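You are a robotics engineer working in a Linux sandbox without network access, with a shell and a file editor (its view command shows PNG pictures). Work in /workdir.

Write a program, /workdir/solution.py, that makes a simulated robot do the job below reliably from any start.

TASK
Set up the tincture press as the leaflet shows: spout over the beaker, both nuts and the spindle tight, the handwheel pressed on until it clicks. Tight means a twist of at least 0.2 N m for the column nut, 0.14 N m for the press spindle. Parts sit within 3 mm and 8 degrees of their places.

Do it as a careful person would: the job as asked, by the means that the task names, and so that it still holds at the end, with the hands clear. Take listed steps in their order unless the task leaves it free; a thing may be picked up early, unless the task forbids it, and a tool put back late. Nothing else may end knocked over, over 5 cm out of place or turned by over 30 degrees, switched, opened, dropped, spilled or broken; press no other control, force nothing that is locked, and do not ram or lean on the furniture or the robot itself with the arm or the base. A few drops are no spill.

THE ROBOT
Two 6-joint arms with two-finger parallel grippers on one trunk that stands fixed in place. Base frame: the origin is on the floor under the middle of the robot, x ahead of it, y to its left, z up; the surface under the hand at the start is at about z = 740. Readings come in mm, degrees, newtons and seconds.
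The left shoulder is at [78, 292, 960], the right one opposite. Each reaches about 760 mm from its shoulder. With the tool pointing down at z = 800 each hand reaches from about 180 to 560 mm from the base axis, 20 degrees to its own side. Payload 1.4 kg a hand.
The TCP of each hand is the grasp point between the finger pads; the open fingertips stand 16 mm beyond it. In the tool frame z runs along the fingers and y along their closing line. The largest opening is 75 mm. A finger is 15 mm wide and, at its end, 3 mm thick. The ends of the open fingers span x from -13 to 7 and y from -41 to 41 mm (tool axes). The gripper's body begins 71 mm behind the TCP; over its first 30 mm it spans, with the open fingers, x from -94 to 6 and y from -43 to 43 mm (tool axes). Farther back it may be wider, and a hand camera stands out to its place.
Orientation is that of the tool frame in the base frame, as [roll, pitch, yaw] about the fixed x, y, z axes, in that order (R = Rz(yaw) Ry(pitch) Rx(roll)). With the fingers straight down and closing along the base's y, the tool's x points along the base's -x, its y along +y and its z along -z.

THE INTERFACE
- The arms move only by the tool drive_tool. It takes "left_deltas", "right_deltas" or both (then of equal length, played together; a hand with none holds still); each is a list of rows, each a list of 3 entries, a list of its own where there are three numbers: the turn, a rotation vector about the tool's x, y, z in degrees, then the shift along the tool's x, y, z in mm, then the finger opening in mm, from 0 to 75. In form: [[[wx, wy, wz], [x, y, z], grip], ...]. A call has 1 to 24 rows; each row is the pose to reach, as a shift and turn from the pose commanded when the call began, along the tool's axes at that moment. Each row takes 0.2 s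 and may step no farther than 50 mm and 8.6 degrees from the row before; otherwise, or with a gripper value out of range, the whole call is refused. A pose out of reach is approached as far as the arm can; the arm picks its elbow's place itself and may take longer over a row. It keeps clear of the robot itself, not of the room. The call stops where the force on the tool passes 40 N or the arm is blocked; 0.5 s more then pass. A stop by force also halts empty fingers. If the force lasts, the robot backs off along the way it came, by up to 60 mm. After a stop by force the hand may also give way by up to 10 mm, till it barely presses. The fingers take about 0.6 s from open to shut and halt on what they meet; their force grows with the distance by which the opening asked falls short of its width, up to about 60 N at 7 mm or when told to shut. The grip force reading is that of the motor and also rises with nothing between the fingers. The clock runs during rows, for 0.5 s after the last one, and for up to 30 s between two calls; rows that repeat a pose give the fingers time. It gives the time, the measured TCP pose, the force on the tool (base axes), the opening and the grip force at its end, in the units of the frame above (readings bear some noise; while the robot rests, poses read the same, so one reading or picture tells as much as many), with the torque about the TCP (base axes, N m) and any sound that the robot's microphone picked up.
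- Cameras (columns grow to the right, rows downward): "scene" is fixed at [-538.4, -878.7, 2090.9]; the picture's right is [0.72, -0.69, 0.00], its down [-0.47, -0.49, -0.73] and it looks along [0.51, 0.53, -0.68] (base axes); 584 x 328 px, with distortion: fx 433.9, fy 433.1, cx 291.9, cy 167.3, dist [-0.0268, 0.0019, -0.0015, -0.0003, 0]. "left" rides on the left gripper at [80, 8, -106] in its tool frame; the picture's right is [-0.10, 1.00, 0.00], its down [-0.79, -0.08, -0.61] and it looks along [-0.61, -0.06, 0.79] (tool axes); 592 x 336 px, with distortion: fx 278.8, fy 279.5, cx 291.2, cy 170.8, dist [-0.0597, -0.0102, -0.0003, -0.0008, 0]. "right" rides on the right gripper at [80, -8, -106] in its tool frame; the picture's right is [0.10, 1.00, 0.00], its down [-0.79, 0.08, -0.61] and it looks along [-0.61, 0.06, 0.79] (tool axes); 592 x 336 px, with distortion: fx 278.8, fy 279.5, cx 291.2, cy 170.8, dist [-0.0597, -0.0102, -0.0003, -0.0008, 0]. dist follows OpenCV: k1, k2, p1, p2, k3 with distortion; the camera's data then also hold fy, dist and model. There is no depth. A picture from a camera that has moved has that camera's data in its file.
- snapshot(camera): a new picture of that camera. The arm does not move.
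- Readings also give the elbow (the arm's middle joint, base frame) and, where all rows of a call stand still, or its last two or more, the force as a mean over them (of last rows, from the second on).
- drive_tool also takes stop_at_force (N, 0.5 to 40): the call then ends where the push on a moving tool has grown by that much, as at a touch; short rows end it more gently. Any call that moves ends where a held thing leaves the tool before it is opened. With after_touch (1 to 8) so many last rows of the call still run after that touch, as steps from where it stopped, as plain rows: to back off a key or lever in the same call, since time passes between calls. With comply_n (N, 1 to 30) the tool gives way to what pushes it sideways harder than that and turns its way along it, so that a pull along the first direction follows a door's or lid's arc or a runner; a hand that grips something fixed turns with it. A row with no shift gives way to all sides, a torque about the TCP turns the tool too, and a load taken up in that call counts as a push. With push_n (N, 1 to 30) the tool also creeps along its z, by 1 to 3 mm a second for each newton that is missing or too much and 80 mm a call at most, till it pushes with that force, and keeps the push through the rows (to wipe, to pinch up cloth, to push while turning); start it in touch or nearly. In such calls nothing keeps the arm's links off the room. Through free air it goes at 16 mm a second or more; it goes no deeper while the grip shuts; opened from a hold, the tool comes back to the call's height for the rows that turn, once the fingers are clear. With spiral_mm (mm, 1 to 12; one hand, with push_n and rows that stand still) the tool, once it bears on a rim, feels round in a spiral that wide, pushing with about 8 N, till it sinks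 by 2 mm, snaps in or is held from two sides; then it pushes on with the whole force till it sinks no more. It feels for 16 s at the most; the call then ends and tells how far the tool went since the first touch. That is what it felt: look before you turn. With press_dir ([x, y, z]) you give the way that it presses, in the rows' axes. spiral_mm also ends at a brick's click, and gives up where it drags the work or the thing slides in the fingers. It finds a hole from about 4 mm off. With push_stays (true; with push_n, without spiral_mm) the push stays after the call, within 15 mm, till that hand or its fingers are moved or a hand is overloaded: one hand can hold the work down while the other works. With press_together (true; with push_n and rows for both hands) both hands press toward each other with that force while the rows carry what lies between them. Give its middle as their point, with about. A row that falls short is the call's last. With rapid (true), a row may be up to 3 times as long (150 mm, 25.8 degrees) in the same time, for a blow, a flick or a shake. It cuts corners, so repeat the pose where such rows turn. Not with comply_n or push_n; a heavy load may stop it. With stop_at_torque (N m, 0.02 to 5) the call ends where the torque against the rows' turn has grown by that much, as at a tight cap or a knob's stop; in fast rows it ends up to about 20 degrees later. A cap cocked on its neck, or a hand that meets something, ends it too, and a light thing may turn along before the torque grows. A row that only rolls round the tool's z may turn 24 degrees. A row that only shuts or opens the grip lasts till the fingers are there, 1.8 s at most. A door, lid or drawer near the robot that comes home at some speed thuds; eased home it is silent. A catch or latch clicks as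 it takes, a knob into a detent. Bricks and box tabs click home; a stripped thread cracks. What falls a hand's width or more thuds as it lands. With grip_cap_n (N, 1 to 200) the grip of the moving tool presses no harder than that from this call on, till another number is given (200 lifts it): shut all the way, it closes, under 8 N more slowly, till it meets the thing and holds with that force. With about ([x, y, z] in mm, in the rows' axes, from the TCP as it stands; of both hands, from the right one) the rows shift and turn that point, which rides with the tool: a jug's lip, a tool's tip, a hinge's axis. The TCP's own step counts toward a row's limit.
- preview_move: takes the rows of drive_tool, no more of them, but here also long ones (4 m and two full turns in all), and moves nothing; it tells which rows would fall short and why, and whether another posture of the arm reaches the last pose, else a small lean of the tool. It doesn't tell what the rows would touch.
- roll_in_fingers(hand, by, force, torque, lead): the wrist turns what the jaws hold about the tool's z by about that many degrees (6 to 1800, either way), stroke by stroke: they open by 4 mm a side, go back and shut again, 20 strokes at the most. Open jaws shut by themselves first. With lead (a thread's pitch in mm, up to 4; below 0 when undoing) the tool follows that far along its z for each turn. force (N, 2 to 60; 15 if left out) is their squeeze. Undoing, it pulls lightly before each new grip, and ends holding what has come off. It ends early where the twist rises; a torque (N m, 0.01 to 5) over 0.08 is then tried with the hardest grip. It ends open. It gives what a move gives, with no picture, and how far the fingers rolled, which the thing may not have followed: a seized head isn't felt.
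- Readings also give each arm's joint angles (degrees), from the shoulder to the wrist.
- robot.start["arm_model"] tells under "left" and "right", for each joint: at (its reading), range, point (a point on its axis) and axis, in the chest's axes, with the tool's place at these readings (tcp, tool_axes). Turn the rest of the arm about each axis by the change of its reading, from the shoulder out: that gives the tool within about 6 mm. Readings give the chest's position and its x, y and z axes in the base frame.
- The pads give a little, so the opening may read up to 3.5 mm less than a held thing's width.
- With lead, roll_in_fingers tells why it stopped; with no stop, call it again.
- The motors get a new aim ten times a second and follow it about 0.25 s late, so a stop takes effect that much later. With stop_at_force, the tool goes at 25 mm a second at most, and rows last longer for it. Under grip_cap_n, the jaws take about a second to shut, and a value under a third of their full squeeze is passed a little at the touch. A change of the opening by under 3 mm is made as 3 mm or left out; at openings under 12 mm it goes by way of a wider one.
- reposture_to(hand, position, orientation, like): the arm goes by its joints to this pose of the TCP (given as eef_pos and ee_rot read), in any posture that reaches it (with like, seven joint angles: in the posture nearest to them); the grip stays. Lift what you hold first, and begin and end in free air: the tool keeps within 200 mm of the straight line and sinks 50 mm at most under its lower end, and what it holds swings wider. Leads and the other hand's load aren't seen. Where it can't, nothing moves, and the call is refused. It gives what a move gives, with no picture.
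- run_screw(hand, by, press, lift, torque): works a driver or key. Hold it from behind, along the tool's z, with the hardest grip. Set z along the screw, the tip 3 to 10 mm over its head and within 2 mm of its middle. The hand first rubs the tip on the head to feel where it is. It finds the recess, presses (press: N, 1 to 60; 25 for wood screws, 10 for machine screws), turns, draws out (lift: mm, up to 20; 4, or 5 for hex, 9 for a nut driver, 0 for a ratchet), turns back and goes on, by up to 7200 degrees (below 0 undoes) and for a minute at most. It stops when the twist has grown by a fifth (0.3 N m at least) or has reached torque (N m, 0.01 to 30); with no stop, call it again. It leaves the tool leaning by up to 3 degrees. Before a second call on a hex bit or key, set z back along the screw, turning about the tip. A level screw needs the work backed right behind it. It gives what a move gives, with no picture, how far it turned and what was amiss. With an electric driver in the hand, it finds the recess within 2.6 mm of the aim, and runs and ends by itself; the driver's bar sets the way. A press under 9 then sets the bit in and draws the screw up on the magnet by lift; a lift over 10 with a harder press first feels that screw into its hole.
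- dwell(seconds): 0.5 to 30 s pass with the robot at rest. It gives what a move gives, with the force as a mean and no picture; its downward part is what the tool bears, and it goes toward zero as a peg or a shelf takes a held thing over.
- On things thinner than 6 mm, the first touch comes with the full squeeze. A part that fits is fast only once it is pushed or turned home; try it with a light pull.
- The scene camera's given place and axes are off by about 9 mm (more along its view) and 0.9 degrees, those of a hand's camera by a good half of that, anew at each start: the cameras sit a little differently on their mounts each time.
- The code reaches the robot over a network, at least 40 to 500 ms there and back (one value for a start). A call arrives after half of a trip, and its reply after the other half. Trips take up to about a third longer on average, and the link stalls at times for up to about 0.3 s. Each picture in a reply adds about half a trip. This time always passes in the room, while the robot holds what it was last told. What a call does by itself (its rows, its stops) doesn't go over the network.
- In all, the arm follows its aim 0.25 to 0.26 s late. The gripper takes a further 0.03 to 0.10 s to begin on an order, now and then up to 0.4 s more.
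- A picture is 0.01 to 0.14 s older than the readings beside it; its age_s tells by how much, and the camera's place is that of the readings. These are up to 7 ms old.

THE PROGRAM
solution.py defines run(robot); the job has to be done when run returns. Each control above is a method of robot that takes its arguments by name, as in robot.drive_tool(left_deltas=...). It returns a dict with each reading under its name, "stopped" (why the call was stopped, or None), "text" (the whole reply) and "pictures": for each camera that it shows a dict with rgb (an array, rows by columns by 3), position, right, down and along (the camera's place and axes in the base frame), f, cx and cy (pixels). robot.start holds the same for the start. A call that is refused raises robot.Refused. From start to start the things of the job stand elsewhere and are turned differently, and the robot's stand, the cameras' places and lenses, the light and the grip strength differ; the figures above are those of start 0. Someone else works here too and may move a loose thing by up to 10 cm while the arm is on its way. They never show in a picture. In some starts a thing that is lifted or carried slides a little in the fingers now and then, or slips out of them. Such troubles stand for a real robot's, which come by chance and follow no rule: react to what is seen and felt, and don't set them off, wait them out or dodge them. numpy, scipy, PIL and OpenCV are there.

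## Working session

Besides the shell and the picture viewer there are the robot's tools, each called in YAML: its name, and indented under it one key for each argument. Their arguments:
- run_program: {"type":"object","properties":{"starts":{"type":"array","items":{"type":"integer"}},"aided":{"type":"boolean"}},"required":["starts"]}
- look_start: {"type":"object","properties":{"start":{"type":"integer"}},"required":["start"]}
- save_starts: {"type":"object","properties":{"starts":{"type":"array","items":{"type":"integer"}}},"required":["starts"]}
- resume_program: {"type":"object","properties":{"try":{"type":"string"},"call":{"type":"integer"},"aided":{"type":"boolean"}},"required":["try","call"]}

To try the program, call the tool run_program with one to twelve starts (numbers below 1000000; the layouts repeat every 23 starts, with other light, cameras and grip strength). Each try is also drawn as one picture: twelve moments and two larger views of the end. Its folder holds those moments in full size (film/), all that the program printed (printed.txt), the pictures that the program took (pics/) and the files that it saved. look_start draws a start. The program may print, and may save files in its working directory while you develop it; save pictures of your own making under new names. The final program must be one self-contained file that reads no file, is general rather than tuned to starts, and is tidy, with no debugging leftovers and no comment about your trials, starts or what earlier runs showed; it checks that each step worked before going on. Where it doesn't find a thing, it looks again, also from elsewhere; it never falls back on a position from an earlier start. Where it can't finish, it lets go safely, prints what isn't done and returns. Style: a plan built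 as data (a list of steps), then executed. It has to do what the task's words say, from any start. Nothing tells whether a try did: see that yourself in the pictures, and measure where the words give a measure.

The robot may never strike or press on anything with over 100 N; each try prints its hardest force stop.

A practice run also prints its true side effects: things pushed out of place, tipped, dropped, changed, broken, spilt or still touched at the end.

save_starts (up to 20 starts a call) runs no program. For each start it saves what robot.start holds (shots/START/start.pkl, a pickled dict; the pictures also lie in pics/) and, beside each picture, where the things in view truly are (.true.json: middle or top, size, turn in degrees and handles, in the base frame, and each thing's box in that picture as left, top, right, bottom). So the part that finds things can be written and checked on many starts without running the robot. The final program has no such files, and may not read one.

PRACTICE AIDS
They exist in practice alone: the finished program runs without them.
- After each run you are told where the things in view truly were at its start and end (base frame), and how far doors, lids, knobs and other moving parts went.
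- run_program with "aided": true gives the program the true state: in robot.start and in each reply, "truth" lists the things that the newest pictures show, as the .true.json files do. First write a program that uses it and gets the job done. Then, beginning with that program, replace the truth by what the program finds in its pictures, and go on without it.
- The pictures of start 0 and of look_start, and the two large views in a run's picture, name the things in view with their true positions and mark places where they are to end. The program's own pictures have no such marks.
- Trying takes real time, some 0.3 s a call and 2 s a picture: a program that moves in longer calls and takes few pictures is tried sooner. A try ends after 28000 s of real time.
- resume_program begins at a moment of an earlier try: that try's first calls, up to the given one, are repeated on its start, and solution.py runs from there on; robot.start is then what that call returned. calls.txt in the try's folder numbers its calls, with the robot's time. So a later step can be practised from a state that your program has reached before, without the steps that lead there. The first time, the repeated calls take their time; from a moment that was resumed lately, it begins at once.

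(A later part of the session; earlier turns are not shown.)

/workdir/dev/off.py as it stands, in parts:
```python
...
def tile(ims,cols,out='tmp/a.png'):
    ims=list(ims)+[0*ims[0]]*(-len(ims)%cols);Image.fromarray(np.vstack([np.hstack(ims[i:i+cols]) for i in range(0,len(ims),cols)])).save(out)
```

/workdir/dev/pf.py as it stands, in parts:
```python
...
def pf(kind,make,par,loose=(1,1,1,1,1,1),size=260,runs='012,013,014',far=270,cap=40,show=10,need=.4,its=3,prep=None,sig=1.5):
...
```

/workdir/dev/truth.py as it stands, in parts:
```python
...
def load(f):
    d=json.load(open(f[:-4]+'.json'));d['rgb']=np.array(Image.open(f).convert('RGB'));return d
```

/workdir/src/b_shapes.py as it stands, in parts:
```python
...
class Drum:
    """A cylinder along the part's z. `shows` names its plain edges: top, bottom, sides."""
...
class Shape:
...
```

View /workdir/tmp/a.png

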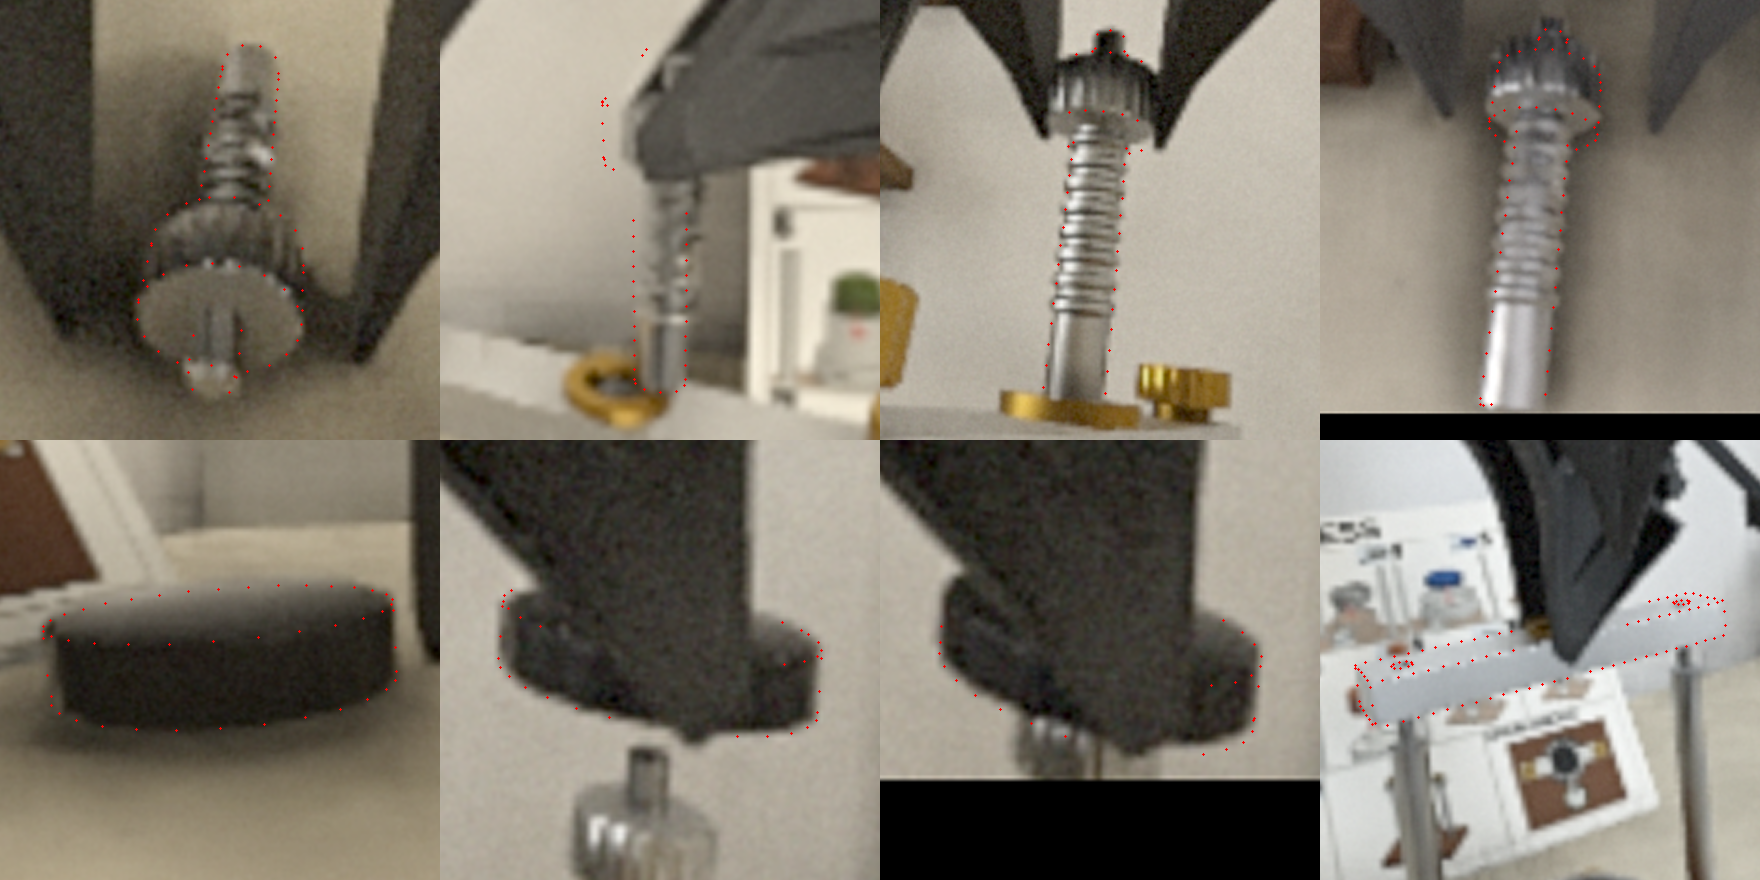

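```bash
cd /workdir && cat > tmp/p1.py <<'E'
import sys;sys.path.insert(0,'dev')
from pf import *
def spindle(r0,z1,r1,zc0,zc1,rc,rs,zs):
    return Shape(Drum(r0,0,z1,"bs"),Drum(rc,zc0,zc1),Drum(rs,zc1,zs,"ts"),Drum(r1,z1,zc0,"s"),step=2.0)
def wheel(r,h,z0):return Shape(Drum(r,z0,h))
ims=pf('spindle',spindle,dict(r0=5.8,z1=21,r1=6.3,zc0=58,zc1=73,rc=13,rs=3.7,zs=84.7),its=5,loose=(1.5,1.5,2,1.5,1.5,.1),cap=70,size=290,show=12,runs='017',far=330,sig=.7)
ims+=pf('wheel',wheel,dict(r=28.8,h=18,z0=.5),its=4,loose=(1.5,1.5,3,1.5,1.5,.1),cap=50,size=290,show=6,runs='017',far=300,sig=.7)
tile(ims,6)
E
export OPENBLAS_NUM_THREADS=1; python tmp/p1.py
```

```text
spindle 65 support [0.56 0.73 0.85] {'r0': 5.7, 'z1': 21.0, 'r1': 6.3, 'zc0': 59.0, 'zc1': 72.8, 'rc': 12.8, 'rs': 3.9, 'zs': 83.9} met {0: 0.53, 1: 0.76, 2: 0.63, 10: 0.77, 11: 0.77, 12: 0.84, 13: 0.76, 20: 0.72, 21: 0.72, 22: 0.74, 30: 0.57, 31: 0.68}
wheel 41 support [0.43 0.63 0.74] {'r': 28.2, 'h': 18.4, 'z0': 0.4} met {0: 0.68, 1: 0.48, 2: 0.77, 3: 0.86}
```

View /workdir/tmp/a.png

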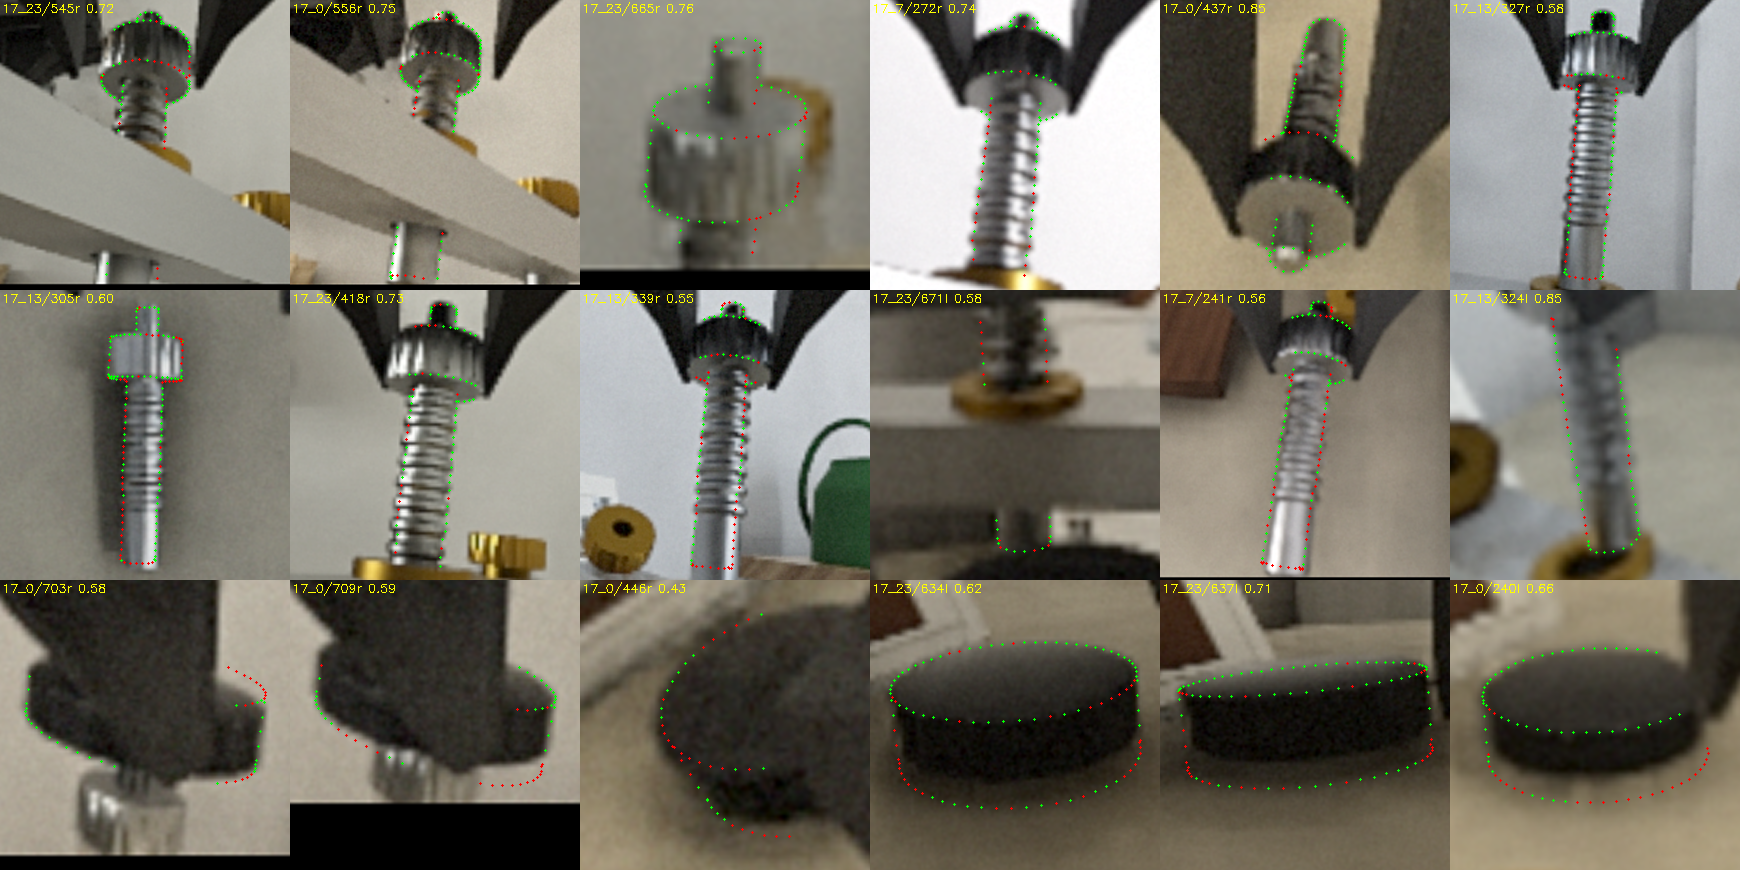

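```bash
cd /workdir && cat > tmp/p1.py <<'E'
import sys;sys.path.insert(0,'dev')
from pf import *
def spindle(zt,r0,r1,zc0,zc1,rc,rs,zs):
    return Shape(Drum(r0,zt,21,"bs"),Drum(rc,zc0,zc1),Drum(rs,zc1,zs,"ts"),Drum(r1,21,zc0,"s"),step=2.0)
def wheel(r,h,z0):return Shape(Drum(r,z0,h),Drum(12,0,z0,""))
ims=pf('spindle',spindle,dict(zt=-2.5,r0=5.7,r1=6.3,zc0=59,zc1=72.8,rc=12.8,rs=3.9,zs=83.9),its=5,loose=(1.5,1.5,2,1.5,1.5,.1),cap=70,size=290,show=12,runs='017',far=330,sig=.7)
ims+=pf('wheel',wheel,dict(r=28.8,h=18,z0=6),its=4,loose=(1.5,1.5,3,1.5,1.5,.1),cap=50,size=290,show=6,runs='017',far=300,sig=.7)
tile(ims,6)
E
export OPENBLAS_NUM_THREADS=1; python tmp/p1.py; grep -h -A8 '"press spindle"\|"handwheel"' shots/0/pics/000_scene.true.json | tr -d ' \n' | cut -c1-300; python -c "
import json
for s in (0,5,9):print([(t['name'],t['size']) for t in json.load(open(f'/workdir/shots/{s}/pics/000_scene.true.json'))['things'] if t['name'].split()[-1] in 'spindle handwheel block piston bundle'.split()])"
```

```text
spindle 64 support [0.57 0.72 0.85] {'zt': -2.4, 'r0': 5.7, 'r1': 6.3, 'zc0': 58.3, 'zc1': 71.9, 'rc': 12.8, 'rs': 3.9, 'zs': 83.0} met {0: 0.62, 1: 0.74, 2: 0.68, 10: 0.74, 11: 0.75, 12: 0.83, 13: 0.76, 20: 0.7, 21: 0.69, 22: 0.72, 30: 0.58, 31: 0.65}
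wheel 45 support [0.54 0.8  0.93] {'r': 28.4, 'h': 18.0, 'z0': 5.8} met {0: 0.67, 1: 0.88, 2: 0.88, 3: 0.9}
{"time_s":0.0,"things":[{"name":"pressbase","centre":[457.0,246.0,842.0],"size":[200.0,156.0,205.0],"yaw":73.0,"tilt":0,"foot_top_z":[740.0,945.0],"box":[253,120,302,178]},{"name":"smallbeaker","centre":[417.0,-218.0,760.0],"size":[40.0,40.0,40.0],"yaw":-19.0,"tilt":0,"foot_top_z":[740.0,780.0],"box
[('herb bundle', [48.0, 49.0, 48.0]), ('press piston', [53.0, 53.0, 30.0]), ('pressure block', [44.0, 44.0, 24.0]), ('press spindle', [26.0, 26.0, 85.0]), ('handwheel', [58.0, 58.0, 18.0])]
[('herb bundle', [48.0, 49.0, 48.0]), ('press piston', [53.0, 53.0, 30.0]), ('pressure block', [44.0, 44.0, 24.0]), ('press spindle', [26.0, 26.0, 85.0]), ('handwheel', [58.0, 58.0, 18.0])]
[('herb bundle', [48.0, 49.0, 48.0]), ('press piston', [53.0, 53.0, 30.0]), ('pressure block', [44.0, 44.0, 24.0]), ('press spindle', [26.0, 26.0, 85.0]), ('handwheel', [58.0, 58.0, 18.0])]
```

View /workdir/tmp/a.png

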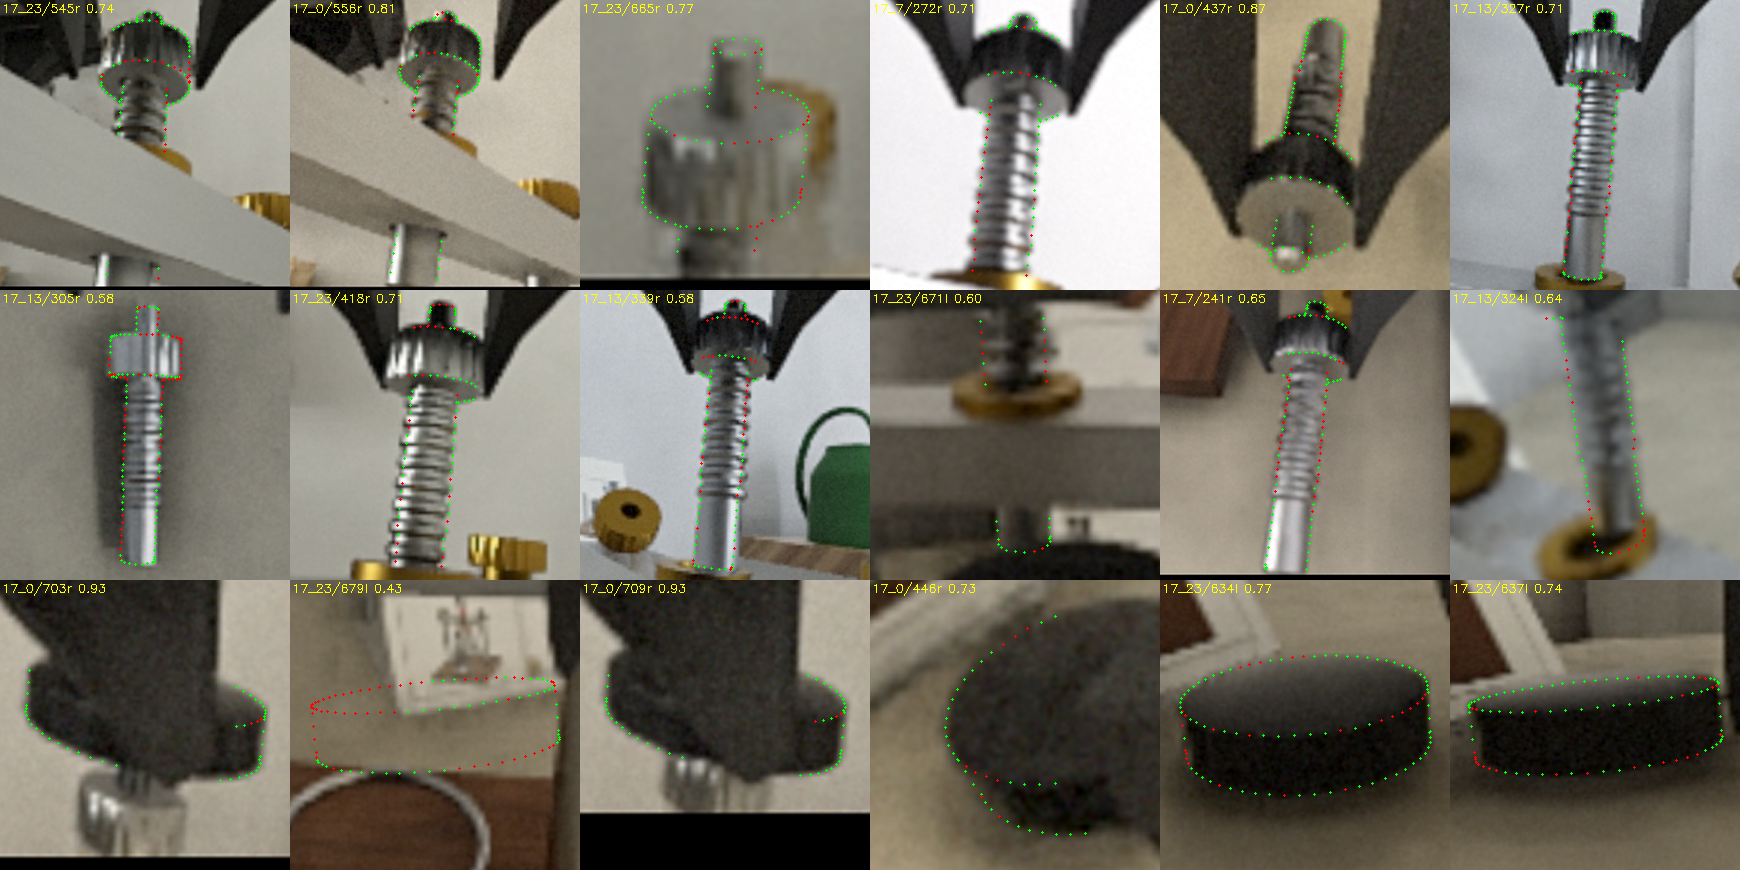

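```bash
cd /workdir && ls -la . src dev tmp | head -150 && wc -l src/*.py dev/*.py
```

```text
.:
total 132
drwxr-xr-x 12 agent agent  4096 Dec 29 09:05 .
drwxr-xr-x 22 root  root   4096 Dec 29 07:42 ..
drwx------  3 agent agent  4096 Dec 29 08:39 .config
drwxr-xr-x  2 agent agent  4096 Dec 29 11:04 __pycache__
drwxr-xr-x  2 agent agent  4096 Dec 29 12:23 dev
-rw-r--r--  1 agent agent   120 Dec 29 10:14 mk.sh
drwxr-xr-x  5 agent agent  4096 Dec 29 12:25 old
drwxr-xr-x  2 agent agent  4096 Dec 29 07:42 pics
drwxr-xr-x 56 agent agent  4096 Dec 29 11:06 runs
drwxr-xr-x 28 agent agent  4096 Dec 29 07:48 shots
-rw-r--r--  1 agent agent 79263 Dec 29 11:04 solution.py
drwxr-xr-x  2 agent agent  4096 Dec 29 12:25 src
drwxr-xr-x  3 agent agent  4096 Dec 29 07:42 start0
drwxr-xr-x  3 agent agent  4096 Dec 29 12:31 tmp

dev:
total 168
drwxr-xr-x  2 agent agent  4096 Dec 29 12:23 .
drwxr-xr-x 12 agent agent  4096 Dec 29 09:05 ..
-rw-r--r--  1 agent agent  4608 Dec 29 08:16 ba.py
-rw-r--r--  1 agent agent   430 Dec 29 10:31 dr.py
-rw-r--r--  1 agent agent   569 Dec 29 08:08 e1.py
-rw-r--r--  1 agent agent  1909 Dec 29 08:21 e2.py
-rw-r--r--  1 agent agent  2802 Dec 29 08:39 e3.py
-rw-r--r--  1 agent agent  7194 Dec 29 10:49 exp.py
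-rw-r--r--  1 agent agent  3603 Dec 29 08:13 finger.py
-rw-r--r--  1 agent agent  3695 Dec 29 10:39 fit.py
-rw-r--r--  1 agent agent   900 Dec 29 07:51 kin0.py
-rw-r--r--  1 agent agent  1355 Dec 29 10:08 lay.py
-rw-r--r--  1 agent agent  1299 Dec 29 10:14 ld.py
-rw-r--r--  1 agent agent  3688 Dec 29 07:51 lib0.py
-rw-r--r--  1 agent agent   287 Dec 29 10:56 mk2.sh
-rw-r--r--  1 agent agent  8725 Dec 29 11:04 mock.py
-rw-r--r--  1 agent agent   264 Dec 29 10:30 nt.sh
-rw-r--r--  1 agent agent  1459 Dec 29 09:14 off.py
-rw-r--r--  1 agent agent  2189 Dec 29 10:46 pf.py
-rw-r--r--  1 agent agent  1118 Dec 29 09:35 sh.py
-rw-r--r--  1 agent agent  1736 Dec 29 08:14 shapes0.py
-rw-r--r--  1 agent agent   788 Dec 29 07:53 sheet.py
-rw-r--r--  1 agent agent  2321 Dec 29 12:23 sv.py
-rw-r--r--  1 agent agent  1056 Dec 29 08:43 truth.py
-rw-r--r--  1 agent agent  7563 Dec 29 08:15 vis0.py
-rw-r--r--  1 agent agent  3182 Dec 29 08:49 x1.py
-rw-r--r--  1 agent agent  1777 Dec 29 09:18 x2.py
-rw-r--r--  1 agent agent   500 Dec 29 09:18 x3.py
-rw-r--r--  1 agent agent  3575 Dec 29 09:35 x4.py
-rw-r--r--  1 agent agent  8201 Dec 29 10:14 x5.py
-rw-r--r--  1 agent agent   594 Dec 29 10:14 x5a.py
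-rw-r--r--  1 agent agent  2153 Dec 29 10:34 x6.py
-rw-r--r--  1 agent agent 11355 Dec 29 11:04 x7.py

src:
total 92
drwxr-xr-x  2 agent agent  4096 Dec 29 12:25 .
drwxr-xr-x 12 agent agent  4096 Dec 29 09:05 ..
-rw-r--r--  1 agent agent  5316 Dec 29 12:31 a_geometry.py
-rw-r--r--  1 agent agent 10099 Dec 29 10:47 b_shapes.py
-rw-r--r--  1 agent agent 10687 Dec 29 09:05 c_vision.py
-rw-r--r--  1 agent agent  7607 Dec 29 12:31 d_belief.py
-rw-r--r--  1 agent agent  9392 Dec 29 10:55 e_arms.py
-rw-r--r--  1 agent agent 10850 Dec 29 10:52 f_planning.py
-rw-r--r--  1 agent agent  8763 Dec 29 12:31 g_finding.py
-rw-r--r--  1 agent agent  6755 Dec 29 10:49 h_worker.py

tmp:
total 2356
drwxr-xr-x  3 agent agent    4096 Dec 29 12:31 .
drwxr-xr-x 12 agent agent    4096 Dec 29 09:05 ..
-rw-r--r--  1 agent agent 1546182 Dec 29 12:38 a.png
-rw-r--r--  1 agent agent    3510 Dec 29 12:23 al0.pkl
-rw-r--r--  1 agent agent    3510 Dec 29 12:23 al1.pkl
-rw-r--r--  1 agent agent    3510 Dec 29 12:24 al11.pkl
-rw-r--r--  1 agent agent    3510 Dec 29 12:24 al12.pkl
-rw-r--r--  1 agent agent    3510 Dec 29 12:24 al13.pkl
-rw-r--r--  1 agent agent    3510 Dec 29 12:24 al14.pkl
-rw-r--r--  1 agent agent    3510 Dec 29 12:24 al15.pkl
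-rw-r--r--  1 agent agent    3510 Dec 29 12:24 al17.pkl
-rw-r--r--  1 agent agent    3510 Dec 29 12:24 al18.pkl
-rw-r--r--  1 agent agent    3510 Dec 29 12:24 al19.pkl
-rw-r--r--  1 agent agent    3510 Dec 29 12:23 al2.pkl
-rw-r--r--  1 agent agent    3510 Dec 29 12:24 al20.pkl
-rw-r--r--  1 agent agent    3510 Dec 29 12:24 al21.pkl
-rw-r--r--  1 agent agent    3510 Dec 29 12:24 al23.pkl
-rw-r--r--  1 agent agent    3510 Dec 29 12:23 al3.pkl
-rw-r--r--  1 agent agent    3510 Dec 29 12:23 al5.pkl
-rw-r--r--  1 agent agent    3510 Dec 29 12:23 al6.pkl
-rw-r--r--  1 agent agent    3510 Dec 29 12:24 al7.pkl
-rw-r--r--  1 agent agent    3510 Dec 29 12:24 al8.pkl
-rw-r--r--  1 agent agent   39626 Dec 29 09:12 all.py
-rw-r--r--  1 agent agent  114617 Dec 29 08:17 b.png
-rw-r--r--  1 agent agent    7214 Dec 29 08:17 ba.pkl
-rw-r--r--  1 agent agent   17317 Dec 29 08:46 cal.pkl
-rw-r--r--  1 agent agent    1764 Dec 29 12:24 col.py
-rw-r--r--  1 agent agent    1029 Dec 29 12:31 det.py
-rw-r--r--  1 agent agent  209589 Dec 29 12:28 det0.pkl
-rw-r--r--  1 agent agent  187245 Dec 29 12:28 det1.pkl
-rw-r--r--  1 agent agent     703 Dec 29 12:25 det2.py
-rw-r--r--  1 agent agent    1170 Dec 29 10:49 feas.py
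-rw-r--r--  1 agent agent     103 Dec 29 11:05 m0.txt
-rw-r--r--  1 agent agent      81 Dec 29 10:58 m11.txt
-rw-r--r--  1 agent agent     136 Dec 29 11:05 m13.txt
-rw-r--r--  1 agent agent     166 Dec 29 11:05 m14.txt
-rw-r--r--  1 agent agent     174 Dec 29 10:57 m21.txt
-rw-r--r--  1 agent agent     135 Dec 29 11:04 m6.txt
-rw-r--r--  1 agent agent     135 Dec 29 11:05 m7.txt
-rw-r--r--  1 agent agent     166 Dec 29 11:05 m8.txt
-rw-r--r--  1 agent agent    1054 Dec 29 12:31 map.py
drwxr-xr-x 10 agent agent    4096 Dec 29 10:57 mock
-rw-r--r--  1 agent agent     442 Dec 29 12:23 mount0.pkl
-rw-r--r--  1 agent agent     442 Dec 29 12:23 mount1.pkl
-rw-r--r--  1 agent agent     442 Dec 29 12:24 mount11.pkl
-rw-r--r--  1 agent agent     442 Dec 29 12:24 mount12.pkl
-rw-r--r--  1 agent agent     442 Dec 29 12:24 mount13.pkl
-rw-r--r--  1 agent agent     442 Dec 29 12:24 mount14.pkl
-rw-r--r--  1 agent agent     442 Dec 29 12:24 mount15.pkl
-rw-r--r--  1 agent agent     442 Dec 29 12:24 mount17.pkl
-rw-r--r--  1 agent agent     442 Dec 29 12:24 mount18.pkl
-rw-r--r--  1 agent agent     442 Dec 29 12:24 mount19.pkl
-rw-r--r--  1 agent agent     442 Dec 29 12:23 mount2.pkl
-rw-r--r--  1 agent agent     442 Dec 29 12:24 mount20.pkl
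-rw-r--r--  1 agent agent     442 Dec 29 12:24 mount21.pkl
-rw-r--r--  1 agent agent     442 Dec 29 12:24 mount23.pkl
-rw-r--r--  1 agent agent     442 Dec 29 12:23 mount3.pkl
-rw-r--r--  1 agent agent     442 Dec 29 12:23 mount5.pkl
-rw-r--r--  1 agent agent     442 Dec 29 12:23 mount6.pkl
-rw-r--r--  1 agent agent     442 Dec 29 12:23 mount7.pkl
-rw-r--r--  1 agent agent     442 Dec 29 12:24 mount8.pkl
-rw-r--r--  1 agent agent     580 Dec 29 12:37 p1.py
-rw-r--r--  1 agent agent     934 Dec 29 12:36 p2.py
-rw-r--r--  1 agent agent     577 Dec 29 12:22 sag.py
-rw-r--r--  1 agent agent     498 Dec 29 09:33 t.py
-rw-r--r--  1 agent agent     544 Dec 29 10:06 t1.py
-rw-r--r--  1 agent agent     961 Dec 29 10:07 t2.py
-rw-r--r--  1 agent agent     516 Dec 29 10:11 t3.py
-rw-r--r--  1 agent agent     512 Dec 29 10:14 t4.py
-rw-r--r--  1 agent agent     865 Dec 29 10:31 t5.py
-rw-r--r--  1 agent agent     689 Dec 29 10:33 t6.py
-rw-r--r--  1 agent agent     779 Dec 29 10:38 t7.py
-rw-r--r--  1 agent agent     705 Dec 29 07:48 tab.py
-rw-r--r--  1 agent agent    4840 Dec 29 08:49 top.txt
   183 src/a_geometry.py
   218 src/b_shapes.py
   228 src/c_vision.py
   158 src/d_belief.py
   217 src/e_arms.py
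   192 src/f_planning.py
   156 src/g_finding.py
   132 src/h_worker.py
    72 dev/ba.py
    10 dev/dr.py
    15 dev/e1.py
    37 dev/e2.py
    41 dev/e3.py
   107 dev/exp.py
    59 dev/finger.py
    55 dev/fit.py
    19 dev/kin0.py
    18 dev/lay.py
    17 dev/ld.py
    72 dev/lib0.py
   105 dev/mock.py
    27 dev/off.py
    22 dev/pf.py
    15 dev/sh.py
    21 dev/shapes0.py
    17 dev/sheet.py
    33 dev/sv.py
    15 dev/truth.py
   124 dev/vis0.py
    37 dev/x1.py
    25 dev/x2.py
    12 dev/x3.py
    47 dev/x4.py
   107 dev/x5.py
    14 dev/x5a.py
    31 dev/x6.py
   153 dev/x7.py
  2811 total
```

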